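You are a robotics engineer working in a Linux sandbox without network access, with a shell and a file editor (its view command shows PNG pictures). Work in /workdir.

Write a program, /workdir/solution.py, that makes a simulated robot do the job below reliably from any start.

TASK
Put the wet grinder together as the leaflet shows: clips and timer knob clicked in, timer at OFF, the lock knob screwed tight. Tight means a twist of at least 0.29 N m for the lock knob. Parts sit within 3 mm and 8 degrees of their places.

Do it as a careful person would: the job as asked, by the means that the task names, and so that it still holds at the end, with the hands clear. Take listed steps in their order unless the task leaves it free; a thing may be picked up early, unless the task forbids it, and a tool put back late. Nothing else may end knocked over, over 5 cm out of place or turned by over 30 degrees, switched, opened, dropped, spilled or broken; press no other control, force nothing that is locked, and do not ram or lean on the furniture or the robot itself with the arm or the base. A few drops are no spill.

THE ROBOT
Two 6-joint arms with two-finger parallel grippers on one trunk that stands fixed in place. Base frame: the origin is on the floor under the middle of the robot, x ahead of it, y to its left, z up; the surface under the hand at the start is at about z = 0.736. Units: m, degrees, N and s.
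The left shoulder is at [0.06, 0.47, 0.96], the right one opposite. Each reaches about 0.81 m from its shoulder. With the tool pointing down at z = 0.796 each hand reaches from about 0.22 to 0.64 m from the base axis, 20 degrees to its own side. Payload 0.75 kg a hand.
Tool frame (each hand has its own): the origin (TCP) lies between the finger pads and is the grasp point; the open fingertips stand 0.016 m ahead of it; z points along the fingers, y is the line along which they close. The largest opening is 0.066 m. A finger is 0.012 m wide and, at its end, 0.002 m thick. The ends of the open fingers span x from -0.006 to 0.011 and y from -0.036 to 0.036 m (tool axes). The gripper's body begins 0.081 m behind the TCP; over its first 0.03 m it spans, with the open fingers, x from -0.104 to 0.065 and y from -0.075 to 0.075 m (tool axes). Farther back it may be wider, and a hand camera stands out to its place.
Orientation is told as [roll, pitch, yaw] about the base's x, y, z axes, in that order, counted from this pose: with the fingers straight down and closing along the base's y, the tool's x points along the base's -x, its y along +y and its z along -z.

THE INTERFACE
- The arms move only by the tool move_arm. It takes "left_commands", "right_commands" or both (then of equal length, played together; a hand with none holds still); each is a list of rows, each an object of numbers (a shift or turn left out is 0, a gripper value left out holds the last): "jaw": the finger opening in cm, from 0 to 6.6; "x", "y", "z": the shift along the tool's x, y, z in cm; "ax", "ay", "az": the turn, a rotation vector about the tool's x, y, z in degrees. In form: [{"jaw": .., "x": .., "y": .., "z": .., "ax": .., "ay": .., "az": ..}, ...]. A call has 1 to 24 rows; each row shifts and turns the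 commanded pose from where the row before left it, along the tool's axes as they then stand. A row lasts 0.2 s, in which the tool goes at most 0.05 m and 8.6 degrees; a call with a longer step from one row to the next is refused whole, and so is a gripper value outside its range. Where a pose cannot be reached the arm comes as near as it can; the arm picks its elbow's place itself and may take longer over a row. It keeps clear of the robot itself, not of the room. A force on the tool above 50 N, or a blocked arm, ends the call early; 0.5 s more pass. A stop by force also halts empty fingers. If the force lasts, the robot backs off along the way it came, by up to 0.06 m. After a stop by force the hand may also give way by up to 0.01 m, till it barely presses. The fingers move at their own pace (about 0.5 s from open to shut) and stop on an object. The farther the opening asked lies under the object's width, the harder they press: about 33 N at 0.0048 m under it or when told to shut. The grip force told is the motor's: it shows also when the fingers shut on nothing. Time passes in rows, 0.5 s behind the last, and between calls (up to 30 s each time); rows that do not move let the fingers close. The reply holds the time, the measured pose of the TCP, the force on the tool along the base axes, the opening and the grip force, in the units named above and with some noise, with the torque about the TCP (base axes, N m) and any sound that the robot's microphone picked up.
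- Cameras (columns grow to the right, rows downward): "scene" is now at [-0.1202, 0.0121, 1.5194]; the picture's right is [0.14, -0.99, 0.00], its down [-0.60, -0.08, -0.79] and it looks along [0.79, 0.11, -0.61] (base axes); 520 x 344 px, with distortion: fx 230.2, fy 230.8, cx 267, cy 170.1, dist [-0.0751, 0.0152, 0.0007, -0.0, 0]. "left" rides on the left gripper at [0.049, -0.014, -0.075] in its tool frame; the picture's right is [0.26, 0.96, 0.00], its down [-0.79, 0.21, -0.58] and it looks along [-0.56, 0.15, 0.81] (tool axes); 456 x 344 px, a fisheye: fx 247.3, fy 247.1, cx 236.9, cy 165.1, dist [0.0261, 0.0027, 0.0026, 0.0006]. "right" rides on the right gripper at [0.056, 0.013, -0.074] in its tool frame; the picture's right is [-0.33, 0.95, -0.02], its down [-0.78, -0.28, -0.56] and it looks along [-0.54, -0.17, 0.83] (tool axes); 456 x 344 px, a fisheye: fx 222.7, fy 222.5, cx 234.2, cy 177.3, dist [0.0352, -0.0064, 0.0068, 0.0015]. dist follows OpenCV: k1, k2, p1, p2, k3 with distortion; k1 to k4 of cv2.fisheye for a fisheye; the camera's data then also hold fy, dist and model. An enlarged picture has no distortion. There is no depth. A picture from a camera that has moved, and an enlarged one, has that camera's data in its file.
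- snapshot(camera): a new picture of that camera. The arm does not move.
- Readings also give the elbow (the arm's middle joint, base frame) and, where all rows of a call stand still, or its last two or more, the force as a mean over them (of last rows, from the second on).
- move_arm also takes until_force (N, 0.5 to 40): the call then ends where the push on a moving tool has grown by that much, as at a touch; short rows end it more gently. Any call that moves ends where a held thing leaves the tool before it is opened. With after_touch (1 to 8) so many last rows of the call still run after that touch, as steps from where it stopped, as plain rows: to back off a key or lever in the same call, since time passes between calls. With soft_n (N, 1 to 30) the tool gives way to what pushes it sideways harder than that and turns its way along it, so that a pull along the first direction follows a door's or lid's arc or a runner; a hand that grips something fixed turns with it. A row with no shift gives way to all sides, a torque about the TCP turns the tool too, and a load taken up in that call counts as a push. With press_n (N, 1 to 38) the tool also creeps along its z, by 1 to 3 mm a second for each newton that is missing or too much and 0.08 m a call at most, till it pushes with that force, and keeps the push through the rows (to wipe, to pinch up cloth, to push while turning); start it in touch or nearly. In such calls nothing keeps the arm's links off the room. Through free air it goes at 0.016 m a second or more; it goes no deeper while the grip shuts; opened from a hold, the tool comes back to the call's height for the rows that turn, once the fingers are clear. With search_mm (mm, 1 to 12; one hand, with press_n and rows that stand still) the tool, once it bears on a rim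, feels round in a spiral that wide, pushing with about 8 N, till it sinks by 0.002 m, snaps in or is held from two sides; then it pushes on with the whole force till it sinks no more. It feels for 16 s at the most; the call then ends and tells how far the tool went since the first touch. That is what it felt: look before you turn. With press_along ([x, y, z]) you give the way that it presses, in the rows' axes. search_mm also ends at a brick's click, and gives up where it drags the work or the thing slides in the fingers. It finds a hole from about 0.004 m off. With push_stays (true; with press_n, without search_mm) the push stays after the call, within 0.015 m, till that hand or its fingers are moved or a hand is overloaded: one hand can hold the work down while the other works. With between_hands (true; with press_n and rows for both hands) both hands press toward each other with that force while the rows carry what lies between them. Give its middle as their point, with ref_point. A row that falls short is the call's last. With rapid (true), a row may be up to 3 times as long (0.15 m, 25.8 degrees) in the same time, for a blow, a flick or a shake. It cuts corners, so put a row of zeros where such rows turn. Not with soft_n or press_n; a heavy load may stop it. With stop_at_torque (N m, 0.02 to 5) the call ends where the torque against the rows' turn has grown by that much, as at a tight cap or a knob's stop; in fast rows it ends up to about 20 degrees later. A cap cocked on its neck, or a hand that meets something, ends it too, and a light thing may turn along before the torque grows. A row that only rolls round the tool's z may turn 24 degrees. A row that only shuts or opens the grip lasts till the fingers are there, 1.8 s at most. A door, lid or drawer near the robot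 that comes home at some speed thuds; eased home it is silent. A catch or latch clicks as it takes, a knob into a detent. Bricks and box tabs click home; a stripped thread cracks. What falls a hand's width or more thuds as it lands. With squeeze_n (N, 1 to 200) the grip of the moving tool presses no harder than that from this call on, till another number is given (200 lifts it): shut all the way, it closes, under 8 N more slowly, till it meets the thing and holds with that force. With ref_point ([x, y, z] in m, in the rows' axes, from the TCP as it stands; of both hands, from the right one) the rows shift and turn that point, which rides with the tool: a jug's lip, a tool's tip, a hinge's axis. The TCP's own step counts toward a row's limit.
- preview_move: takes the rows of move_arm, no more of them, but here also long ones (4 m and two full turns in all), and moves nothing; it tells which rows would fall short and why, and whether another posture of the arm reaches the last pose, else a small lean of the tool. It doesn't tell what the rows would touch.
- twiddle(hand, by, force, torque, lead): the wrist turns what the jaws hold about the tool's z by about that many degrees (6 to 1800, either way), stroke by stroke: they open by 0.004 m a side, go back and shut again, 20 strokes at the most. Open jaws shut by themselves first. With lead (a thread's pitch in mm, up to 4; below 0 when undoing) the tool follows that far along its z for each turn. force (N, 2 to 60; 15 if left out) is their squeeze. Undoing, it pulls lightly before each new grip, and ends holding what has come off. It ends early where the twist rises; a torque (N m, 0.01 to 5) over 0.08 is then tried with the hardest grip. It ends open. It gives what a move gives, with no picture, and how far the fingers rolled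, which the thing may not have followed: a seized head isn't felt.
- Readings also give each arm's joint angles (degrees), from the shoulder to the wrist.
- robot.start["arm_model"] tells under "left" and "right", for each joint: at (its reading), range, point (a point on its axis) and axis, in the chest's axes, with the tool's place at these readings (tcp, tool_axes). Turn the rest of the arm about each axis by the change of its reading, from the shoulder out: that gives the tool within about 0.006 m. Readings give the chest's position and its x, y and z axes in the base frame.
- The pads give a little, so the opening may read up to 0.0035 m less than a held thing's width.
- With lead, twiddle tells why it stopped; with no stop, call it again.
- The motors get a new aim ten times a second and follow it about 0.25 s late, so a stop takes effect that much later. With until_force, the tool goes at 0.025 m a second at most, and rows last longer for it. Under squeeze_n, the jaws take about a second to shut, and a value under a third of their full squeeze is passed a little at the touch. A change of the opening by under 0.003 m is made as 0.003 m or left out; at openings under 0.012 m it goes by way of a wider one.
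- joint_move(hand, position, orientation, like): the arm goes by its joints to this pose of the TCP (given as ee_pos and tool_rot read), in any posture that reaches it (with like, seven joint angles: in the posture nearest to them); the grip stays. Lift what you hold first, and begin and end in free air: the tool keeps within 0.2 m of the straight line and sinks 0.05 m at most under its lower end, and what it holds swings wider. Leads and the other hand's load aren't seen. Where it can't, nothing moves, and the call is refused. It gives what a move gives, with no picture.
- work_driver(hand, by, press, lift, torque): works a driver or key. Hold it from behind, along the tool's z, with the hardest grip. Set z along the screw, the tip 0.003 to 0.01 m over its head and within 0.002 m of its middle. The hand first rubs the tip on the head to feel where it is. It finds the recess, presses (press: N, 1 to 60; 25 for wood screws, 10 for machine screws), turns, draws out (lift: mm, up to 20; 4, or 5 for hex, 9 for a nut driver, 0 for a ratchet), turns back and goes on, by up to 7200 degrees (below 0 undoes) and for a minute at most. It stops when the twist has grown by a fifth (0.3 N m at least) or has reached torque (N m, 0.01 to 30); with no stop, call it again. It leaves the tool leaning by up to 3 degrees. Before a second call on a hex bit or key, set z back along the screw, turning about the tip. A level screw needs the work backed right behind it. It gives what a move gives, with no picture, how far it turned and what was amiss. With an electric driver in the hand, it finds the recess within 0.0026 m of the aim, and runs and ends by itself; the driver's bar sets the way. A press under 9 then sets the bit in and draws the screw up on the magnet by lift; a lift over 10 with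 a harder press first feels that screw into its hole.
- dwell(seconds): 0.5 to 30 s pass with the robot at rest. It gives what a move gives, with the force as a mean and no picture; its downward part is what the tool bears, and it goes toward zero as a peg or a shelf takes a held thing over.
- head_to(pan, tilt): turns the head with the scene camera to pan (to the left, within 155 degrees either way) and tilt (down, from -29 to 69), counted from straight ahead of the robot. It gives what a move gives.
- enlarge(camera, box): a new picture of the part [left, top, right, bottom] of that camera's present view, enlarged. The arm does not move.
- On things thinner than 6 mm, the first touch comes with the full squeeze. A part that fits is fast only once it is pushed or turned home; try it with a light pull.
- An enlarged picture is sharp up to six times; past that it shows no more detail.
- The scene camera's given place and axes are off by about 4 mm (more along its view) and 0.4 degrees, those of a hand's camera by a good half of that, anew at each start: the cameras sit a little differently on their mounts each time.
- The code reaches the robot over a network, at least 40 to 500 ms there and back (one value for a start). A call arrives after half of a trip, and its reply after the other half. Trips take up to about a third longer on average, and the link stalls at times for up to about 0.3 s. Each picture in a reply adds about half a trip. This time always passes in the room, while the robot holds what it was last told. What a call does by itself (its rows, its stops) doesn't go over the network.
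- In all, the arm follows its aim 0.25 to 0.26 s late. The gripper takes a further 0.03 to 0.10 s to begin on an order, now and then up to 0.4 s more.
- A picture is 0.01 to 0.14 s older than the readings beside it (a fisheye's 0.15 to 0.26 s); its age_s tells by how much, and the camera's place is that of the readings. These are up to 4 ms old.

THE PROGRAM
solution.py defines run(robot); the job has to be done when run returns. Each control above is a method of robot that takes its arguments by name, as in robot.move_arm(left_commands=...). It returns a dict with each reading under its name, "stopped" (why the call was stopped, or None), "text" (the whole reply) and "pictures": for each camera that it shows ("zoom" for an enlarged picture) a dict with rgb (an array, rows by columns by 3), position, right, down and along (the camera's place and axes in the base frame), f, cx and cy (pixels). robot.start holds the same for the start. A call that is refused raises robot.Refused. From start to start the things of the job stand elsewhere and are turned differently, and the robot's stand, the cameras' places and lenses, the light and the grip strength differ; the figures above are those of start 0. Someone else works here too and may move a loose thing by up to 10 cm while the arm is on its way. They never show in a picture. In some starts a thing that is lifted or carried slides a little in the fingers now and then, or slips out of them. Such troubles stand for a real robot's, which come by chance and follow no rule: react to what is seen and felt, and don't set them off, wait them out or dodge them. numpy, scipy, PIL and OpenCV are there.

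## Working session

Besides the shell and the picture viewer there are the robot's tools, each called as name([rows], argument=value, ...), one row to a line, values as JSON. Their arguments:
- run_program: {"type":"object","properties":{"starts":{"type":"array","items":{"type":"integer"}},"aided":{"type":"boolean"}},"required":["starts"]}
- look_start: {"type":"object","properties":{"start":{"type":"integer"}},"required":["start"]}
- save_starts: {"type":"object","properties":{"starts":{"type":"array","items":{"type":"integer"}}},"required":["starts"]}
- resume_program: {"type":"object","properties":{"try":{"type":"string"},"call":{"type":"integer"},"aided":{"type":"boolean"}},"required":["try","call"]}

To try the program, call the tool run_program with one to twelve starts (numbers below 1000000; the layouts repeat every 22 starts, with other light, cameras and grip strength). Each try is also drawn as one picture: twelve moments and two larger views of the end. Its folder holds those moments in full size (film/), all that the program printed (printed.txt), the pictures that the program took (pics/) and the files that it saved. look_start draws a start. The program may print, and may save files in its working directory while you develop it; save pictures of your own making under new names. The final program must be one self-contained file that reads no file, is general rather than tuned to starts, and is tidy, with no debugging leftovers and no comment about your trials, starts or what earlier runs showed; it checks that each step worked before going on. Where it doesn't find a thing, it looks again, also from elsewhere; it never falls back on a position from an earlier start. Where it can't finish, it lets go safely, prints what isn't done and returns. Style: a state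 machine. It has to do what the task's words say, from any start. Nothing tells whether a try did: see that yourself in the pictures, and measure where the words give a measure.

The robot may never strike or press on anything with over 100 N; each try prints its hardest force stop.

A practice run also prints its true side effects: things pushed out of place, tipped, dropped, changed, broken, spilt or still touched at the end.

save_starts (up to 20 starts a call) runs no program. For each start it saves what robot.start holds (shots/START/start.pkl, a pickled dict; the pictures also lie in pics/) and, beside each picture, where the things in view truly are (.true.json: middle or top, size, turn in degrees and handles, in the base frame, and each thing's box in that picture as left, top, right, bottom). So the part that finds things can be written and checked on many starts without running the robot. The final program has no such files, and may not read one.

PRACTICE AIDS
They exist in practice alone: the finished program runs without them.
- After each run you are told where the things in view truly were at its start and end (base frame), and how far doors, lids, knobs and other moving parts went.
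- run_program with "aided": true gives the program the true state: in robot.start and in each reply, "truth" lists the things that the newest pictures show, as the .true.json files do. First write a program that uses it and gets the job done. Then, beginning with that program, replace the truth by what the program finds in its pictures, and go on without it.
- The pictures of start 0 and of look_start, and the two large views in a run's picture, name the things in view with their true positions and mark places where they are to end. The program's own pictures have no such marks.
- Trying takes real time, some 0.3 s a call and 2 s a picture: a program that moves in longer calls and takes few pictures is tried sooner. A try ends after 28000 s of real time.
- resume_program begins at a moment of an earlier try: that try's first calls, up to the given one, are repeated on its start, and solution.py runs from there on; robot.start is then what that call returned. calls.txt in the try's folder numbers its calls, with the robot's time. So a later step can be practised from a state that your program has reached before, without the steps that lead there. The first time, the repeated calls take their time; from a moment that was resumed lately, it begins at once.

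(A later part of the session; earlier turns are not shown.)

```bash
cd /workdir && cat src/70_job.py
```

```text
# ---------------------------------------------------------------- the job

PATIENCE = 10  # setbacks allowed for one part
TIGHT = 0.29  # N m: the twist that the lock knob needs
FULL_SQUEEZE = 200


def note(*words):
    pass


class Job:
    """A state machine: each state is a method that does one step, checks it and returns the next state."""

    def __init__(self, robot):
        self.robot = robot
        self.belief = Belief()
        self.arms = [Arm(robot, side, self.belief) for side in ("left", "right")]
        self.scene = Scene(robot, self.belief, self.arms)
        self.planner = Planner(self.scene)
        self.todo = self.scene.parts[1:]
        self.stage = self.survey  # the state from which the work is taken up again after a setback
        self.arm = self.plan = None
        self.bearing = None  # the pose of the hand that was chosen for setting the held part down
        self.spin = 0.0  # the turn that the cradle or the lock knob is to get
        self.setbacks = self.rounds = self.presses = self.pulls = self.retries = 0

    @property
    def part(self):
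        return self.todo[0]

    def run(self, state=None):
        state = state or self.survey
        while state and self.setbacks < PATIENCE + 7:
            try:
                state = self.step(state)
            except (Trouble, self.robot.Refused) as trouble:
                print(trouble)
                self.setbacks += 1
                state = self.recover if self.setbacks < PATIENCE + 4 else self.give_up
        print("Not put on: " + ", ".join(part.name for part in self.todo) if self.todo else "The grinder is put together.")

    def step(self, state):
        return state()

    # moves and looks that several states use

    @staticmethod
    def home(arm):
        return tool_pose((0.25, arm.sign * 0.44, 1.08), 0, 0)

    def nearer(self, point):
        return self.arms[int(point[1] < self.scene.base.at[1])]

    def use(self, arm):
        """Only one arm is over the table at a time."""
        if self.arm not in (None, arm):
            self.travel(self.home(self.arm), lift=HOVER)
            self.arm.jump(self.arm.joints(self.home(self.arm)))
        self.arm = arm

    def travel(self, goal, jaw=None, lift=0.0):
        way = self.planner.route(self.arm, goal, self.arm.width if jaw is None else jaw, lift)
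        self.arm.follow(np.vstack([way, way[-1:]]), jaw=jaw, jaw_row=len(way) // 2)

    def rise(self, by=HOVER, **how):
        self.arm.slide(self.arm.above(self.arm.hand.world, by), **how)

    def look(self, *lead, view=None):
        """Looks from the working hand; tells whether the first of the given parts is where it was expected."""
        amiss = self.scene.look(self.arm, lead, view)
        return not any((self.scene.base if part.done else part) in amiss for part in lead[:1])

    def peer(self, target, distance, turn=0, tilt=5, spin=0):
        """Turns the working hand's camera on a place; tells whether the arm could."""
        arm, camera = self.arm, self.arm.camera.T
        R = tool_pose(target, heading_of(target - arm.root[:3, 3]) + turn * DEG, tilt * DEG)[:3, :3] @ rot_z(spin * DEG)
        goal = arm.leaned(pose(target - R @ (camera[:3, 3] + distance * camera[:3, 2]), R), 35 * DEG)
        free = leeway(arm.joints(goal)) > 0 and crowding(arm, goal, WIDEST, self.scene.obstacles()) == 0
        if free:
            self.travel(goal, jaw=WIDEST)
        return free

    def miss(self, goal):
        """Where the fingertips are against where a pose would have them."""
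        return apply(self.arm.hand.world, FINGERTIP) - apply(goal, FINGERTIP)

    def settle(self, goal, tolerance=1.3 * MM, tries=3):
        for _ in range(tries):
            aim = self.arm.spared(goal)
            turn = np.linalg.norm(difference(aim, self.arm.hand.world)[3:])
            if np.linalg.norm(self.miss(aim) * [1, 1, 0.5]) < tolerance and turn < DEG:
                return
            self.correct(aim)

    def correct(self, goal):
        self.travel(goal) if self.arm.load > LIGHT or self.arm.q[2] < 44 * DEG else self.arm.slide(goal)

    def jolt(self):
        """After a touch, the base may have slid, and the cradle turned if the hand is near it."""
        self.belief.loosen(self.scene.base, spread((1, 1, 0), (0, 0, 0.4)))
        if self.scene.cradle.done and np.linalg.norm((self.arm.hand.at - self.scene.base.at) * FLAT) < 0.095:
            self.belief.loosen(self.scene.cradle, spread((0.3, 0.3, 0), (0.3, 0.3, 5)))

    def close_on(self, plan, squeeze=FULL_SQUEEZE, gap=PICK_GAP):
        """Comes down on a part from above, after a last look, and shuts the fingers on it."""
        self.use(plan.arm)
        arm, part = plan.arm, plan.part
        clear = apply(part.world, part.cloud())[:, 2].max() + 12 * MM - apply(plan.hand, FINGERTIP)[2]
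        for height in sorted({max(clear, HOVER), np.clip(clear, HOVER, 50 * MM)}, reverse=True):
            self.travel(plan.over(height), jaw=plan.width + gap)
            if not self.scene.inspect(arm, part):
                part.lose()
                raise Trouble(f"the {part.name} is not where it was")
            if (np.abs(difference(part.world @ plan.grip, plan.hand)) > spread(30, (8, 8, 25))).any():
                raise Trouble(f"the {part.name} lies another way")
        self.settle(plan.over(HOVER), 4 * MM, 1)
        arm.slide(plan.over(0.5 * MM))
        self.grasp(plan, squeeze)

    def grasp(self, plan, squeeze):
        arm, part, goal = plan.arm, plan.part, plan.over(0)
        threaded = part.name == "lock knob" and part.seated()
        tolerance = (2.5 if threaded else 1.5) * MM
        self.settle(goal, tolerance, 2)
        note("at grip", self.miss(goal) / MM)
        if np.linalg.norm(self.miss(goal)) < 3 * tolerance:
            arm.set_jaw(0, squeeze_n=squeeze)
            note("width", arm.width / MM, plan.width / MM)
            if -5 * MM < arm.width - plan.width < 3 * MM:
                return
            part.lose()
        raise Trouble(f"the fingers did not get hold of the {part.name}")

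    def check_held(self):
        if abs(self.arm.width - self.plan.width) > 6 * MM:
            self.arm.held, self.stage = None, self.choose
            self.part.lose()
            raise Trouble(f"the {self.part.name} has slipped out of the fingers")

    def look_at_held(self):
        """Sees where the grinder stands and how the part lies in the fingers; tells whether that could be made out."""
        arm, part, scene = self.arm, self.part, self.scene
        self.check_held()
        eye, lead = scene.eyes[arm], (part, part.seat.parent)
        view = eye.whole()
        self.belief.loosen(arm.grip, spread((1.2, 0.2, 1.2), (1, 1 if part.name == "clip" else 4, 1)))
        amiss = scene.look(arm, lead, view)
        if part in amiss:
            self.belief.loosen(arm.grip, spread((5, 0.3, 5), (4, 15, 4)))
        if scene.base in amiss:
            scene.check_base()
        if part in amiss or scene.base in amiss:
            amiss = scene.look(arm, lead, view)
        if part.name == "clip" and part not in amiss:
            self.belief.loosen(arm.grip, spread((0.5, 0.1, 0.5), (0.3, 2, 0.3)))
            self.look(part, view=eye.close_up(part.middle, 0.035))
        return part not in amiss

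    def destination(self):
        """The held part's seat, a little aside after a failed try. A clip is to lean on its stone and not away."""
        part = self.part
        lean = pose((-0.5 * MM, 0, 0)) @ about(0.012 * UP, rot_y(-3 * DEG)) if part.name == "clip" else np.eye(4)
        return shifted(part.seat.world @ lean, 0.9 * MM * rot_z(2.4 * self.setbacks)[0] * (self.setbacks > 1))

    def placing(self, where):
        """The hand's pose, with the least turn from the chosen one, that brings the held part to a pose."""
        poses = where @ self.part.sized(self.part.kind.alike) @ self.arm.hand.seen_from(self.part)
        return self.arm.leaned(poses[np.argmax((poses[:, :3, :3] * self.bearing[:3, :3]).sum((1, 2)))], 33 * DEG)

    def let_go(self, place):
        """Leaves the held part at a place and looks whether it stays there."""
        arm, part = self.arm, self.part
        play, proud = (1.5, part.kind.proud) if place is part.seat else (20, 0)
        offset = np.clip(part.offset(place), -spread((play, play, 0), (0, 0, 180)), spread((play, play, proud), (0, 0, 180)))
        doubt = spread((1.5, 0.5, 0.7), 1) if part.name == "clip" and proud else spread((1.5, 1.5, 0.2 + proud / 5), (0.5, 0.5, 2))
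        self.belief.put(part, place.parent, nudged(place.T, offset), doubt)
        if part.mass < HEAVY:
            arm.relax()
        arm.held, self.stage = None, self.choose
        arm.follow(arm.q[None], jaw=self.plan.width + RELEASE_GAP, free=False)
        self.jolt()
        for _ in range(2):
            self.rise()
            if self.scene.inspect(arm, part, place.parent):
                return
        part.lose()

    def lower(self, goal, room, step):
        """Lowers the held part to a pose; tells whether it got there.

        Where it catches, a weighty part is wiggled, and a light one is raised and tried a little aside.
        """
        arm, aim = self.arm, goal
        for attempt in range(3 if arm.load > LIGHT else 7):
            height = self.miss(goal)[2]
            if attempt and arm.load > LIGHT:
                touching, radius = shifted(goal, (height - MM) * UP), 1.2 * MM * attempt
                arm.push(np.array([arm.joints(arm.swayed(touching, radius * way)) for way in Round.spokes(1, 0.8)]), -UP)
            elif attempt:
                aim = shifted(goal, 1.5 * MM * rot_z(2.4 * attempt)[0])
                arm.push(arm.line(shifted(aim, (height + 5 * MM) * UP), 3 * MM), 0)
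            arm.push(arm.line(shifted(aim, -2 * MM * UP), step), -2 * UP)
            note("insert", attempt, self.miss(goal) / MM, arm.force)
            if self.miss(goal)[2] < room:
                return True
        return False

    def snug(self, goal):
        """Draws a clip in its slot toward its stone, since farther out it would topple into the drum."""
        arm, inward = self.arm, -self.part.seat.world[:3, 0]
        for force in (1, 3, 5):
            if not arm.snapped and self.miss(goal) @ inward < 0.6 * MM:
                arm.push(arm.line(shifted(goal, 1.3 * MM * inward), MM), force * inward - UP)
                note("snug", force, self.miss(goal) @ inward / MM, self.miss(goal) / MM, arm.force)

    def skew(self):
        """How far the cradle is turned from where the leaflet shows it."""
        return self.scene.cradle.offset(self.scene.cradle.seat)[5]

    def swing(self, start, angle):
        """Postures that take the hand from a pose round the shaft."""
        hub = self.scene.base.point(SHAFT_TIP * MM * UP)
        shares = eased(int(abs(angle) / (7 * DEG)) + 3)
        return np.array([self.arm.joints(about(hub, rot_z(share * angle)) @ start) for share in shares])

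    def press(self, goal):
        """Presses down harder and harder till something snaps."""
        arm, before = self.arm, 4
        for force in (14, 21, 27, 32, 37, 42, 46):
            q = arm.joints(shifted(goal, self.miss(goal)[2] * UP))
            arm.push(np.array([q, q]), np.outer([(before + force) / 2, force], -UP))
            note("press", force, self.miss(goal) / MM, arm.force)
            before = force
            if arm.snapped or arm.aim is None or np.linalg.norm(arm.force) > 44 or np.linalg.norm(self.miss(goal)) > 9 * MM:
                break
        self.part.fast = arm.snapped
        arm.relax()

    # states: getting ready

    def survey(self):
        for arm in self.arms:
            self.scene.calibrate_camera(arm)
            arm.jump(arm.joints(self.home(arm)))
        self.scene.survey()
        self.planner.uneven = [stone.at for stone in self.scene.named("stone")]
        return self.calibrate

    def calibrate(self):
        """Learns how each hand truly stands against its readings from looks at the things on the table."""
        scene, self.stage = self.scene, self.calibrate
        for arm in self.arms:
            self.use(arm)
            near = np.mean([p.at for p in scene.known(scene.base) if arm.sign * p.at[1] > 0] or [scene.sides[arm]], axis=0)
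            top = scene.base.point(BASE_TOP * MM * UP) if scene.base.found else scene.sides[arm] * [1, 0, 1.1]
            for view in ((near, 0.33, 0, -10), (near, 0.3, 50, 20, 70), (near, 0.3, -50, 20, -70), (top, 0.32, 0, 10)):
                if self.peer(*view):
                    self.look()
        return self.pull_base if scene.base.found else self.finish

    def pull_base(self):
        """Draws the base by its shaft toward the table's edge, where the hands can reach down into the drum."""
        base, self.stage = self.scene.base, self.pull_base
        shift = self.planner.base_shift(0.012 * (self.pulls > 0)) if self.pulls < 6 else None
        plan = shift is not None and self.planner.pulling(shift, self.arm)
        if not plan:
            self.setbacks, self.stage = 0, self.choose
            return self.choose
        self.pulls += 1
        self.close_on(plan, gap=2 * PICK_GAP)
        arm, before = self.arm, base.at
        self.tow(plan, shift)
        arm.set_jaw(plan.width + 2 * PICK_GAP)
        self.jolt()
        arm.slide(shifted(arm.hand.world, 0.02 * UP - 0.07 * arm.hand.world[:3, 2]), 25 * MM)
        if not self.look(base):
            raise Trouble("the base has not followed the hand")
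        self.pulls += 3 * (np.linalg.norm(base.at - before) < 10 * MM)
        return self.pull_base

    def tow(self, plan, shift):
        """Draws the base step by step; where it lags behind, harder and with a little lift."""
        arm, base, reach, extra = self.arm, self.scene.base, 25 * MM, np.zeros(3)
        for k in range(7):
            step = shift * min(1, reach / np.linalg.norm(shift))
            before, way = arm.tip(arm.hand.world), self.planner.towing(arm, step)
            if len(way) < 4:
                return
            arm.push(way, 12 * unit(step) + extra + max(extra @ unit(step), 0) * UP, gentle=True)
            note("force", arm.force, arm.q / DEG)
            arm.relax()
            after, lost = arm.tip(arm.hand.world), arm.width < plan.width - 5 * MM
            moved, lag = (after - before) * FLAT, (arm.tip(arm.pose_at(way[-1])) - after) * FLAT
            reach, extra = 25 * MM + np.linalg.norm(moved), np.clip(extra + 0.35 * lag / MM, -6, 6)
            base.T = shifted(base.T, moved / (1 + lost))
            self.belief.loosen(base, spread([4, 4, 0] + lost * np.abs(moved) / (3 * MM), (0, 0, 4)))
            self.look(base)
            note("pulled", arm.side, step / MM, moved / MM, extra, yaw_of(base.world) / DEG)
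            shift = self.planner.base_shift(0.008)
            if shift is None or lost or k and np.linalg.norm(moved) < 3 * MM:
                return

    # states: one part after the other

    def choose(self):
        """Decides what the next part of the leaflet needs."""
        self.rounds, self.stage = self.rounds + 1, self.choose
        if not self.todo or self.rounds > 3 * PATIENCE or self.setbacks > PATIENCE:
            return self.finish
        part = self.part
        if not part.found:
            return self.find
        if part.seated() and self.presses < 2:
            return {"clip": self.click, "timer knob": self.click, "lock knob": self.screw}.get(part.name, self.tick_off)
        if part.name == "sleeve" and abs(self.skew()) > 4 * DEG:
            self.spin = -self.skew()
            return self.turn_cradle
        taken = [other.seat.T for other in self.scene.named(part.name) if other.done]
        plans = []
        for T in part.sized(part.kind.seats):
            if not any(np.allclose(T, other, atol=0.01) for other in taken):
                part.seat = Frame(T, self.scene.named(part.kind.on)[0])
                plans.append(self.planner.plan(part))
        self.plan = plan = min(plans, key=lambda plan: plan.cost)
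        if plan.cost > 40 * (1 + self.setbacks):
            return self.examine
        part.seat, self.spin = plan.seat, plan.spin
        note("plan", part.name, plan.arm.side, plan.cost, 180 - tilt_of(plan.hand) / DEG, plan.stopover is not None, plan.spin / DEG)
        return self.turn_cradle if plan.spin else self.pick

    def look_round(self):
        """Looks from the head, with the hands out of the way, for all that is missing."""
        scene = self.scene
        self.use(None)
        scene.check_base()
        scene.search(scene.head, scene.overview(), scene.parts)
        return self.choose

    def find(self):
        """Looks for the missing part, first from the head and then from the hands."""
        scene, part = self.scene, self.part
        self.look_round()
        for k, target in enumerate(scene.hiding_places(part)):
            if part.found:
                break
            self.use(self.nearer(target))
            if self.peer(target, 0.32, 40 * ((k + self.setbacks) % 3 - 1), 10):
                view = scene.eyes[self.arm].whole()
                self.look(view=view)
                scene.search(scene.eyes[self.arm], view, [part])
        if not part.found:
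            raise Trouble(f"the {part.name} is not to be seen")
        return self.choose

    def examine(self):
        """Takes closer looks at a part that seems to lie where no hand can take it well."""
        part = self.part
        self.use(self.nearer(part.at))
        seen = [self.scene.inspect(self.arm, part) for turn in (-40, 40) if self.peer(part.at, 0.22, turn, 15)]
        if self.setbacks % 2 or not all(seen):
            part.lose()
        raise Trouble(f"no good hold brings the {part.name} to its place")

    def turn_cradle(self):
        """Turns the cradle by its hub."""
        cradle = self.scene.cradle
        plan = self.planner.stroke(cradle, self.spin, self.arm)
        note("stroke", plan.arm.side, self.spin / DEG, plan.spin / DEG, 180 - tilt_of(plan.hand) / DEG)
        self.close_on(plan)
        arm = self.arm
        before = arm.hand.world
        arm.push(self.swing(plan.over(0), plan.spin + np.sign(plan.spin) * DEG), 0)
        cradle.T = cradle.T @ pose(R=rot_z(yaw_of(arm.hand.world @ inverse(before))))
        arm.set_jaw(plan.width + PICK_GAP)
        self.rise()
        self.jolt()
        self.look(cradle)
        note("turned", self.skew() / DEG)
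        return self.choose

    def pick(self):
        plan, part = self.plan, self.part
        self.planner.failed.append(plan)
        self.close_on(plan)
        self.planner.failed.remove(plan)
        arm = self.arm
        planned = part.seen_from(arm.hand) @ plan.grip
        slid = pose((apply(planned, FINGERTIP) - FINGERTIP) * [1, 0, 1], rot_y(difference(planned, np.eye(4))[4]))
        self.belief.put(arm.grip, arm.hand, pose(FINGERTIP), spread((1, 0.4, 1), 1.5))
        self.belief.put(part, arm.grip, slid @ pose(-FINGERTIP) @ inverse(plan.grip), spread(0, 0))
        arm.held, arm.spent, arm.snapped = part, part.name == "stone", False
        part.handled, part.fast, part.lost_at_seat, part.last_seen = True, False, False, []
        plan.hand, self.presses, self.retries, self.stage = arm.hand.world, 0, 0, self.carry
        self.rise(free=arm.load < LIGHT)
        self.check_held()
        return self.carry

    def carry(self):
        arm, part = self.arm, self.part
        if self.plan.stopover is not None:
            return self.set_aside
        self.bearing = self.planner.placing(arm, part.seat.world, part.entry + 7 * MM)
        if self.bearing is None:
            return self.put_back
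        if part.name == "lock knob":
            _, self.bearing, self.spin = self.planner.arc(arm, self.bearing, part.seat.at, -np.pi)
        goal = arm.above(self.bearing, self.planner.rise(part))
        self.travel(arm.leaning(arm.tip(goal), 1.5 * DEG * arm.load) @ goal)
        return self.align

    def set_aside(self):
        """Lays the part down where it can be taken in a better hold or by the other hand."""
        arm, scene, where = self.arm, self.scene, self.plan.stopover
        self.bearing = self.planner.placing(arm, where, HOVER)
        if self.bearing is None:
            return self.put_back
        self.travel(arm.above(self.bearing, 20 * MM))
        self.look_at_held()
        arm.push(arm.line(shifted(self.placing(where), -1.5 * MM * UP), 6 * MM), -UP)
        support = scene.base if where[2, 3] > scene.base.at[2] + 0.06 else scene.table
        self.let_go(Frame(inverse(support.world) @ where, support))
        return self.choose

    def align(self):
        """Brings the held part exactly over its seat."""
        arm, part, self.stage = self.arm, self.part, self.align
        self.belief.loosen(self.scene.base, spread((0.3, 0.3, 0.1), (0, 0, 0.2)))
        if part.shape.reach > 0.12:
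            self.scene.check_base()
        for _ in range(4):
            if not self.look_at_held() or self.planner.placing(arm, part.seat.world, 0) is None:
                return self.put_back
            goal = arm.above(self.placing(self.destination()), part.entry + 7 * MM)
            twist = difference(goal, arm.hand.world)
            note("align", twist / spread(1, 1), difference(self.arm.grip.T, pose(FINGERTIP)) / spread(1, 1))
            if (np.abs(twist) < spread((4, 4, 12), 4.5)).all():
                break
            self.correct(arm.spared(goal))
        self.settle(goal, (1 + 0.5 * arm.load) * MM)
        return self.start_thread if part.name == "lock knob" else self.insert

    def insert(self):
        """Lowers the part into its seat. One that is well on its way and nearly there may slide the rest by itself."""
        arm, part = self.arm, self.part
        goal, long = self.placing(self.destination()), part.entry > 40 * MM
        short = stop_short(arm, goal, arm.width + RELEASE_GAP, self.scene.obstacles(part), part.kind.slack)[1]
        bite = (26 if long else 11) * MM
        begun = part.entry < 20 * MM or self.lower(arm.above(goal, part.entry - bite), 0.4 * bite, 4 * MM)
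        down = begun and self.lower(shifted(goal, short * UP), 4 * MM, (5 + 4 * long) * MM)
        if not down and self.miss(goal)[2] > min(part.entry - 14 * MM, 0.05 + arm.load):
            arm.push(arm.line(arm.spared(arm.above(goal, part.entry + 7 * MM)), 6 * MM), 0)
            raise Trouble(f"the {part.name} does not go into its place")
        if part.name == "timer knob":
            self.press(goal)
        elif part.name == "clip":
            self.snug(goal)
        return self.release

    def start_thread(self):
        """Sets the lock knob on the shaft and gives it a first turn, in which it finds the thread."""
        arm, part = self.arm, self.part
        goal = shifted(self.placing(self.destination()), (part.entry - 3 * MM) * UP)
        arm.push(arm.line(goal, 4 * MM), -4 * UP)
        arm.push(self.swing(goal, self.spin), -3 * UP)
        self.jolt()
        self.look_at_held()
        note("thread", part.offset(part.seat) / spread(1, 1))
        if part.offset(part.seat)[2] > part.entry - 2.2 * MM:
            self.rise(15 * MM)
            raise Trouble("the lock knob does not find the thread")
        return self.release

    def release(self):
        part = self.part
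        self.let_go(part.seat)
        part.fast = self.arm.snapped
        note("seated", part.name, part.found, part.offset(part.seat) / spread(1, 1))
        return self.choose

    def click(self):
        """Presses a clip or the timer knob home with the shut fingertips."""
        part = self.part
        if part.fast:
            return self.tick_off
        plan = self.planner.pressing(part, self.arm)
        if plan.spin:
            self.spin = plan.spin
            return self.turn_cradle
        self.use(plan.arm)
        arm = self.arm
        arm.snapped, self.presses = False, self.presses + 1
        self.travel(plan.over(10 * MM), jaw=0)
        self.settle(plan.over(10 * MM))
        arm.push(arm.line(plan.over(-5 * MM), 5 * MM), -4 * UP)
        self.press(plan.over(-3 * MM))
        self.rise(jaw=0.04, jaw_row=2, free=False)
        self.jolt()
        self.belief.loosen(part, spread(1, 1))
        if not (self.look(part, part.seat.parent) or part.fast):
            part.lose()
        note("clicked", part.fast, part.found, part.offset(part.seat) / spread(1, 1))
        return self.tick_off if part.fast and part.name == "clip" else self.choose

    def screw(self):
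        """Turns the lock knob, stroke by stroke, till it is down on the washer and the twist has risen.

        The fingers act as a slipping clutch: they squeeze only as hard as that twist needs, which spares the thread.
        The last strokes are short, since slipping fingers creep off the knob.
        """
        part, squeeze = self.part, 18 + 4 * self.setbacks
        plan = self.planner.stroke(part, -150 * DEG, self.arm)
        idle = [0.08 + 0.37 * np.sin(tilt_of(plan.hand))]  # twists that the joints' friction alone shows
        arm, end, twist = plan.arm, plan.turned(plan.spin), 0.0
        for stroke in range(int(12 * 2 * np.pi / abs(plan.spin))):
            angle = max(plan.spin, -DEG * (40 if twist > 0.12 else 75 if part.offset(part.seat)[2] < MM else 360))
            start = end.turned(-angle)
            if stroke:
                back = yaw_of(start.over(0) @ inverse(arm.hand.world))
                arm.follow(self.swing(start.turned(-back).over(0), back))
            (self.grasp if stroke else self.close_on)(start, squeeze)
            arm.push(self.swing(start.over(0), angle), -3 * UP * (stroke < 2))
            twist = arm.torque[2] - np.median(idle)
            if twist > 0.12:
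                squeeze = min(1.3 * squeeze, FULL_SQUEEZE)
            else:
                idle.append(arm.torque[2])
            arm.push(np.array([arm.q] * 3), 0, jaw=plan.width + PICK_GAP, jaw_row=1)
            self.jolt()
            self.belief.loosen(part, spread((0, 0, 1), 0))
            if not self.look(part):
                raise Trouble("the lock knob is not on the shaft")
            note("screw", angle / DEG, twist, np.median(idle), squeeze, part.offset(part.seat)[2] / MM)
            if twist > TIGHT * (1.2 if self.setbacks else 1.4) and part.offset(part.seat)[2] < 1.5 * MM:
                return self.tick_off
        raise Trouble("the lock knob does not get tight")

    def tick_off(self):
        part = self.todo.pop(0)
        part.done = True
        self.belief.put(part, part.seat.parent, nudged(part.seat.T, part.offset(part.seat) * [1, 1, 0, 0, 0, 1]),
                        spread((0.5, 0.5, 0.3), (0.3, 0.3, 1)))
        self.setbacks = self.rounds = self.presses = 0
        if part is self.scene.drum:
            self.scene.named("sleeve")[0].found = False  # easily mistaken, and the drum may have hidden the true one
            return self.look_round
        return self.verify if part is self.scene.parts[-1] else self.choose

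    def verify(self):
        """With the hands away, looks whether the loose cover has stayed on."""
        scene, cover = self.scene, self.scene.named("cover")[0]
        self.use(None)
        scene.check_base()
        if scene.in_seat(cover, scene.head):
            return self.finish
        cover.done = False
        cover.lose()
        self.todo.append(cover)
        raise Trouble("the cover has come off")

    # states: after a setback, and at the end

    def recover(self):
        arm = self.arm
        if arm and arm.held:
            self.check_held()
            arm.spent = arm.load > LIGHT
            self.scene.check_base()
            self.jolt()
            self.retries += 1
            return self.stage if self.retries < 3 + 2 * arm.load and self.setbacks < PATIENCE else self.put_back
        if arm:
            arm.set_jaw(min(arm.width + RELEASE_GAP, WIDEST))
            self.use(None)
        if self.scene.base.found:
            self.scene.check_base()
        return self.stage

    def put_back(self):
        """Sets the held part down on a free place, or else where it was taken."""
        arm, part, table, self.stage = self.arm, self.part, self.scene.table, self.put_back
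        self.planner.failed.append(self.plan)
        self.plan.stopover = self.planner.resting_place(arm)
        if self.plan.stopover is not None:
            return self.set_aside
        self.travel(arm.above(self.plan.hand, 20 * MM))
        arm.push(arm.line(self.plan.hand, 5 * MM), -UP)
        self.let_go(Frame(part.seen_from(table), table))
        return self.choose

    def give_up(self):
        """Lowers what is still held onto whatever is under it and opens the fingers."""
        arm = self.arm
        if arm and arm.held:
            points, obstacles = apply(arm.held.world, arm.held.cloud()), self.scene.obstacles(arm.held)
            drop = next(z for z in np.arange(0, 1, 2 * MM) if distances(points - z * UP, obstacles, 2 * MM).min() < MM)
            arm.push(arm.line(shifted(arm.hand.world, -drop * UP), 8 * MM), 0)
            arm.held = None
            arm.set_jaw(arm.width + RELEASE_GAP)
        return self.finish

    def finish(self):
        self.use(None)


def run(robot):
    Job(robot).run()
```

```bash
cd /workdir && cat src/40_arm.py; cat tools/tr.py; ls runs 2>/dev/null | tail -20; ls
```

```text
# ---------------------------------------------------------------- the arms

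class Trouble(Exception):
    """A step did not work."""


UPPER_ARM = np.array([0.05955, 0, 0.3])
FOREARM, WRIST = 0.3, 0.1997
LOWEST = np.array([-150, -100, 26, -165, 11, -170]) * DEG  # the wrist stays bent: straight, it may flip
HIGHEST = np.array([150, 68, 150, 165, 122, 170]) * DEG
STIFFNESS = np.array([2.6, 4.6, 4.6, 4.6, 4.6, 4.6]) / DEG  # N m per radian
GENTLE = np.array([1.2, 0.65, 1.0, 3.0, 2.0, 3.0]) * DEG  # the joints' steps per row under a heavy load
LIGHT, HEAVY = 0.2, 0.75  # kg
FINGERS_DOWN = np.diag([-1.0, 1.0, -1.0])


def tool_pose(p, heading, tilt):
    return pose(p, rot_z(heading) @ rot_y(np.pi - tilt))


def forward(q):
    """The tool's pose from the shoulder, and the twists that the joints give it."""
    waist = rot_z(q[0])
    elbow = waist @ rot_y(q[1]) @ UPPER_ARM
    forearm = waist @ rot_y(q[1] + q[2]) @ rot_z(q[3])
    wrist = elbow + FOREARM * forearm[:, 2]
    R = forearm @ rot_y(q[4]) @ rot_z(q[5])
    p = wrist + WRIST * R[:, 2]
    axes = np.array([UP, waist[:, 1], waist[:, 1], forearm[:, 2], forearm[:, 1], R[:, 2]])
    pivots = np.array([0 * p, 0 * p, elbow, wrist, wrist, wrist])
    return pose(p, R), np.vstack([np.cross(axes, p - pivots).T, axes.T])


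def backward(T):
    """Joint angles for any number of tool poses from the shoulder."""
    x, y, z = np.moveaxis(T[..., :3, 3] - WRIST * T[..., :3, 2], -1, 0)
    upper, kink = np.linalg.norm(UPPER_ARM), np.arctan2(UPPER_ARM[0], UPPER_ARM[2])
    bend = np.arccos(np.clip((x * x + y * y + z * z - upper ** 2 - FOREARM ** 2) / (2 * upper * FOREARM), -1, 1))
    q1, q3 = np.arctan2(y, x), bend + kink
    q2 = np.arctan2(np.hypot(x, y), z) - np.arctan2(FOREARM * np.sin(bend), upper + FOREARM * np.cos(bend)) - kink
    c1, s1, c3, s3 = (f(a)[..., None] for a in (q1, q2 + q3) for f in (np.cos, np.sin))
    out, side, up = c1 * T[..., 0, :] + s1 * T[..., 1, :], c1 * T[..., 1, :] - s1 * T[..., 0, :], T[..., 2, :]
    under, along = c3 * out - s3 * up, s3 * out + c3 * up
    q4, q6 = np.arctan2(side[..., 2], under[..., 2]), np.arctan2(along[..., 1], -along[..., 0])
    return np.stack([q1, q2, q3, q4, np.arccos(np.clip(along[..., 2], -1, 1)), q6], -1)


def leeway(q):
    """How far the nearest joint is from the end of its range."""
    return np.minimum(q - LOWEST, HIGHEST - q).min(-1)


def sag(q, way, load):
    """How far the soft joints come to rest from their aim after moving the given way."""
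    weight = 6.1 * np.sin(q[1] + 11.2 * DEG) + 3.7 * np.sin(q[1] + q[2]) + 0.2
    moment = -load * forward(q)[1][2]
    give = np.array([0, 0.175 * weight + 0.15, 0.33, 0, 0.03, 0]) + moment * [0, 2.33, 1.75, 3, 3, 3]
    friction = np.array([0.15, 0.085 * weight + 0.55 + 0.72 * moment[1], 0.43, 0.15, 0.22, 0.22])
    return (give - way * friction) * DEG


def eased(count):
    """Shares of a way for so many rows, slower at both ends."""
    pace = np.minimum(np.minimum(np.arange(count), np.arange(count)[::-1]) + 1, 2.5)
    return np.cumsum(pace) / pace.sum()


class Links(Frame):
    """The arm from shoulder to tool. Its unknowns are the joints' offsets and their give under load."""
    size = 9

    def __init__(self, parent):
        super().__init__(parent=parent)
        self.errors = np.zeros(self.size)
        self.read(np.zeros(6), 0.0)

    @staticmethod
    def bending(q, load):
        """What each unknown adds to the joint angles."""
        levers = -forward(q)[1][2]
        torque = 9.8 * load * levers + [0, 14, 11, 0, 3.5, 0] * levers - [0, 6, 4, 0, 0, 0]
        return np.c_[np.eye(6), np.diag(torque)[:, [1, 2, 4]]]

    def read(self, q, load):
        self.q, self.effect = q, self.bending(q, load)
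        self.nudge(0)

    def basis(self):
        return self.twists

    def nudge(self, change):
        self.errors = self.errors + change
        self.T, twists = forward(self.q + self.effect @ self.errors)
        self.twists = twists @ self.effect


class Arm:
    """One arm: where its hand truly is, and moves that allow for its soft joints."""

    def __init__(self, robot, side, belief):
        self.robot, self.side, self.belief = robot, side, belief
        self.sign = 1 if side == "left" else -1
        self.root = pose((0.06, self.sign * 0.47, 0.96))
        self.shoulder, self.tool, self.hand, self.grip, self.camera = (Frame() for _ in range(5))
        self.links = Links(self.shoulder)
        mount = inverse(self.told_pose(robot.start)) @ camera_pose(robot.start["pictures"][side])
        belief.put(self.shoulder, None, self.root, spread(2.5, 0.2))
        belief.loosen(self.links, np.array([1.0, 1.0, 1.0, 2.0, 2.0, 2.0, 0.1, 0.1, 0.4]) * DEG)
        belief.put(self.tool, self.links, np.eye(4), spread(1.5, (0.7, 0.7, 2.0)))
        belief.put(self.hand, self.tool, np.eye(4), spread(0.5, 0.12))
        belief.put(self.grip, self.hand, pose(FINGERTIP), spread(0, 0))
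        belief.put(self.camera, self.hand, mount, spread(2.3, 0.23))
        self.fingers = [Body(FINGERS[s], parent=self.hand) for s in (-1, 1)]
        self.palm = Body(palm_shape(mount[:3, 3]), parent=self.hand)
        self.held = None
        self.spent = False  # whether the shoulder may be too weak to lift what is held
        self.snapped = False  # whether the last sound of a push fit was that of going home
        self.aim = None  # the pose that the robot was last told, while that is known exactly
        self.bias = np.zeros((3, 6))  # what the joints sag beyond the rule, by their way: none, up, down
        self.take(robot.start)

    # readings

    def told_pose(self, reply):
        R = Rotation.from_euler("xyz", reply[self.side + "_tool_rot"], degrees=True).as_matrix()
        return pose(reply[self.side + "_ee_pos"], R @ FINGERS_DOWN)

    @property
    def load(self):
        return self.held.mass if self.held else 0.0

    @property
    def stretched(self):
        """Below this angle of the elbow, it strains the arm when shoulder and elbow work against each other."""
        return (55 + 12 * self.load if self.load > LIGHT else 52) * DEG

    def take(self, reply):
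        q = np.radians(reply[self.side + "_joint angles"])[[0, 1, 3, 4, 5, 6]]
        q[[0, 3, 5]] *= -self.sign
        T, twists = forward(q)
        scaled = twists / spread(1, 1)[:, None]
        miss = difference(self.told_pose(reply), self.root @ T) / spread(1, 1)
        self.q = q + np.linalg.solve(scaled.T @ scaled + np.eye(6) / DEG ** 2, scaled.T @ miss)
        keep = np.exp(-np.abs(self.q - self.links.q).max() / (15 * DEG))
        self.links.read(self.q, self.load)
        self.hand.T = nudged(np.eye(4), keep * difference(self.hand.T, np.eye(4)))
        self.belief.loosen(self.hand, spread(0.6, 0.15) * (1 + self.load) * np.sqrt(1 - keep ** 2), keep)
        self.reply, self.width = reply, reply[self.side + "_gripper_width"]
        self.force, self.torque = np.array(reply[self.side + "_contact_force"]), np.array(reply[self.side + "_moment"])
        for finger, s in zip(self.fingers, (-1, 1)):
            finger.T = pose((0, s * self.width / 2, 0))

    def joints(self, poses):
        """The joint readings at which the hand truly has these poses."""
        T = inverse(self.shoulder.T) @ poses @ inverse(self.tool.T @ self.hand.T)
        q = backward(T)
        return q - (self.links.bending(q, self.load) if q.ndim == 1 else self.links.effect) @ self.links.errors

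    def pose_at(self, q):
        return self.shoulder.T @ forward(q + self.links.effect @ self.links.errors)[0] @ self.tool.T @ self.hand.T

    def tip(self, T):
        """Where the fingertips are, or what they hold, when the hand has a pose."""
        return apply(T, self.held.seen_from(self.hand)[:3, 3] if self.held else FINGERTIP)

    def leaning(self, point, angle):
        """The turn about a point that leans a hand toward the shoulder."""
        return about(point, rotation(angle * unit(np.cross(point - self.root[:3, 3], UP))))

    def leaned(self, T, elbow=LOWEST[2], shoulder=np.inf):
        """The pose, leaned about its tip as far as the arm's length demands."""
        lean = self.leaning(self.tip(T), 0.3 * DEG)
        for _ in range(100):
            q = self.joints(T)
            if q[2] > elbow and (q[1] < min(shoulder, HIGHEST[1]) or q[2] > self.stretched):
                break
            T = lean @ T
        return T

    def above(self, T, height):
        """The pose raised, and leaned so far that the shoulder goes up with a stretched elbow, or stays where it is if spent."""
        if self.held and self.spent:
            return self.spared(self.leaned(shifted(T, height * UP), 28 * DEG), 5 * height)
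        shoulder = self.joints(T)[1] - 0.5 * height if height > MM else np.inf
        return self.leaned(shifted(T, height * UP), 28 * DEG, shoulder)

    def spared(self, T, more=0.0):
        """The pose, leaned outward a little about a weighty load so that the shoulder need not lift it."""
        lean = self.leaning(self.tip(T), -0.1 * DEG)
        for _ in range(int(10 + 30 * self.load + 10 * more / DEG) * (self.load > LIGHT)):
            q = self.joints(T)
            if q[1] > self.q[1] or q[2] < 28 * DEG:
                break
            T = lean @ T
        return T

    def swayed(self, T, shift):
        """The pose with its tip shifted; under a weighty load, by the wrist alone."""
        wrist = apply(T, -WRIST * UP)
        lever = self.tip(T) - wrist
        return about(wrist, rotation(np.cross(lever, shift) / (lever @ lever))) @ T if self.load > LIGHT else shifted(T, shift)

    # commands

    def jump(self, q):
        """Goes to a posture by a move that tells the robot its aim anew."""
        aim = self.root @ forward(q)[0]
        angles = Rotation.from_matrix(aim[:3, :3] @ FINGERS_DOWN).as_euler("xyz", degrees=True)
        self.aim, like = None, np.degrees(np.insert(q * [-self.sign, 1, 1, -self.sign, 1, -self.sign], 2, 0))
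        self.take(self.robot.joint_move(hand=self.side, position=aim[:3, 3].tolist(), orientation=angles.tolist(),
                                        like=like.tolist()))
        self.check_stop()
        self.aim = aim

    def check_stop(self):
        if self.reply["stopped"] or "out of reach" in self.reply["text"]:
            raise Trouble(f"the {self.side} arm was stopped: {self.reply['stopped'] or 'out of reach'}")

    def rows_to(self, aim, least):
        twist = difference(aim, self.aim)
        count = int(max(np.linalg.norm(twist[:3]) / 0.049, np.linalg.norm(twist[3:]) / (8.5 * DEG), least)) + 1
        rows = []
        for _ in range(count):
            step = self.aim[:3, :3].T @ twist.reshape(2, 3).T / count
            rows.append(dict(zip(("x", "y", "z", "ax", "ay", "az"), np.r_[step[:, 0] * 100, step[:, 1] / DEG].tolist())))
            self.aim = nudged(self.aim, twist / count)
        return rows

    def send(self, rows, **how):
        aim, self.aim = self.aim, None
        for k in range(0, len(rows), 24):
            self.take(self.robot.move_arm(**{self.side + "_commands": rows[k:k + 24]}, **how))
            for sound in re.findall(r"\b(snap|pop)\b", self.reply["text"].partition("heard")[2]):
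                self.snapped = sound == "snap"
            self.check_stop()
        self.aim = aim

    def aim_for(self, q, way, force=0.0):
        torque = np.broadcast_to(force, 3) @ forward(q)[1][:3]
        return q - sag(q, way, self.load) - self.bias[way, range(6)] + (torque + 0.16 * way * np.abs(torque)) / STIFFNESS

    def follow(self, postures, force=0.0, jaw=None, jaw_row=0, free=True, gentle=False, **how):
        """Goes through joint postures, one for each row, pushing with a force on top of carrying the load.

        Where the way was free, the miss at its end corrects later moves.
        """
        rows, last, way = [], self.q, np.zeros(6, int)
        if self.aim is None:
            self.jump(self.aim_for(last, way))
        for q, push in zip(postures, np.broadcast_to(force, (len(postures), 3))):
            moving = np.abs(q - last) > np.array([0.03, 0.08, 0.08, 0.15, 0.1, 0.2]) * DEG
            least = np.abs((q - last) / GENTLE).max() * (gentle or self.load > HEAVY)
            way, last = np.where(moving, np.sign(q - last).astype(int), way), np.where(moving, q, last)
            if moving[1] != moving[2] and q[2] < self.stretched - 5 * DEG:
                way[1:3] = way[1 + moving[2]]
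            rows += self.rows_to(self.root @ forward(self.aim_for(q, way, push))[0], least)
        if jaw is not None:
            rows[jaw_row]["jaw"] = float(np.clip(jaw * 100, 0, 6.6))
        self.send(rows, **how)
        if free:
            miss = np.clip(self.q - postures[-1], -0.6 * DEG, 0.6 * DEG)
            self.bias += 0.25 * miss * np.where(np.array([0, 1, -1])[:, None] == way, 1, 0.4)

    def line(self, goal, step):
        """Postures along the straight way of the hand to a pose."""
        twist = difference(goal, self.hand.world)
        count = int(max(np.linalg.norm(twist[:3]) / step, np.linalg.norm(twist[3:]) / (6 * DEG)) + 1.9)
        return np.array([self.joints(nudged(self.hand.world, share * twist)) for share in eased(count)])

    def slide(self, goal, step=12 * MM, **how):
        self.trace(self.line(goal, step), **how)

    def trace(self, postures, **how):
        if leeway(postures).min() < -3 * DEG or np.abs(np.diff(np.vstack([self.q, postures]), axis=0)).max() > 1.5:
            raise Trouble(f"the {self.side} arm does not reach that far")
        self.follow(postures, **how)

    def push(self, postures, force, **how):
        """Moves in touch with something; a stop by force or torque only ends the move."""
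        try:
            self.trace(postures, force=force, free=False, **how)
        except Trouble as trouble:
            note(str(trouble)[:80])
            if self.aim is not None:
                raise

    def relax(self, **how):
        self.follow(np.array([self.q] * 2), free=False, **how)

    def set_jaw(self, width, **how):
        """Moves the fingers alone; what became of that shows in their opening."""
        with contextlib.suppress(Trouble):
            self.send([{"jaw": float(np.clip(width * 100, 0, 6.6))}], **how)

    def cloud(self, width):
        """Points on the hand at an opening, and the room that each needs."""
        points = np.vstack([FINGERS[s].cloud(5 * MM) + [0, s * width / 2, 0] for s in (-1, 1)]
                           + [self.palm.shape.cloud(11 * MM)])
        return points, MM + 0.1 * (FINGERTIP[2] - points[:, 2])
import pickle,sys,glob,numpy as np
d=sorted(glob.glob('/workdir/runs/'+sys.argv[1]))[-1];a,b=int(sys.argv[2]),int(sys.argv[3]);names=sys.argv[4:]
for n,k,kw,r in pickle.load(open(d+'/calls.pkl','rb')):
    if a<=n<=b and k in('snapshot','enlarge'):
        print(n,kw.get('camera'),[(t['name'].split()[-1],(np.array(t['centre'])*1000).round(1).tolist(),t.get('yaw'),t.get('tilt')) for t in r.get('truth') or [] if any(x in t['name'] for x in names)])
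044_start31
044_start32
044_start33
044_start44
045_start23
045_start25
045_start29
045_start30
045_start32
045_start33
045_start44
046_start30
047_start29
048_start24
048_start26
048_start27
048_start28
048_start31
048_start45
048_start54
dev
pics
runs
shots
solution.py
src
start0
tools
```

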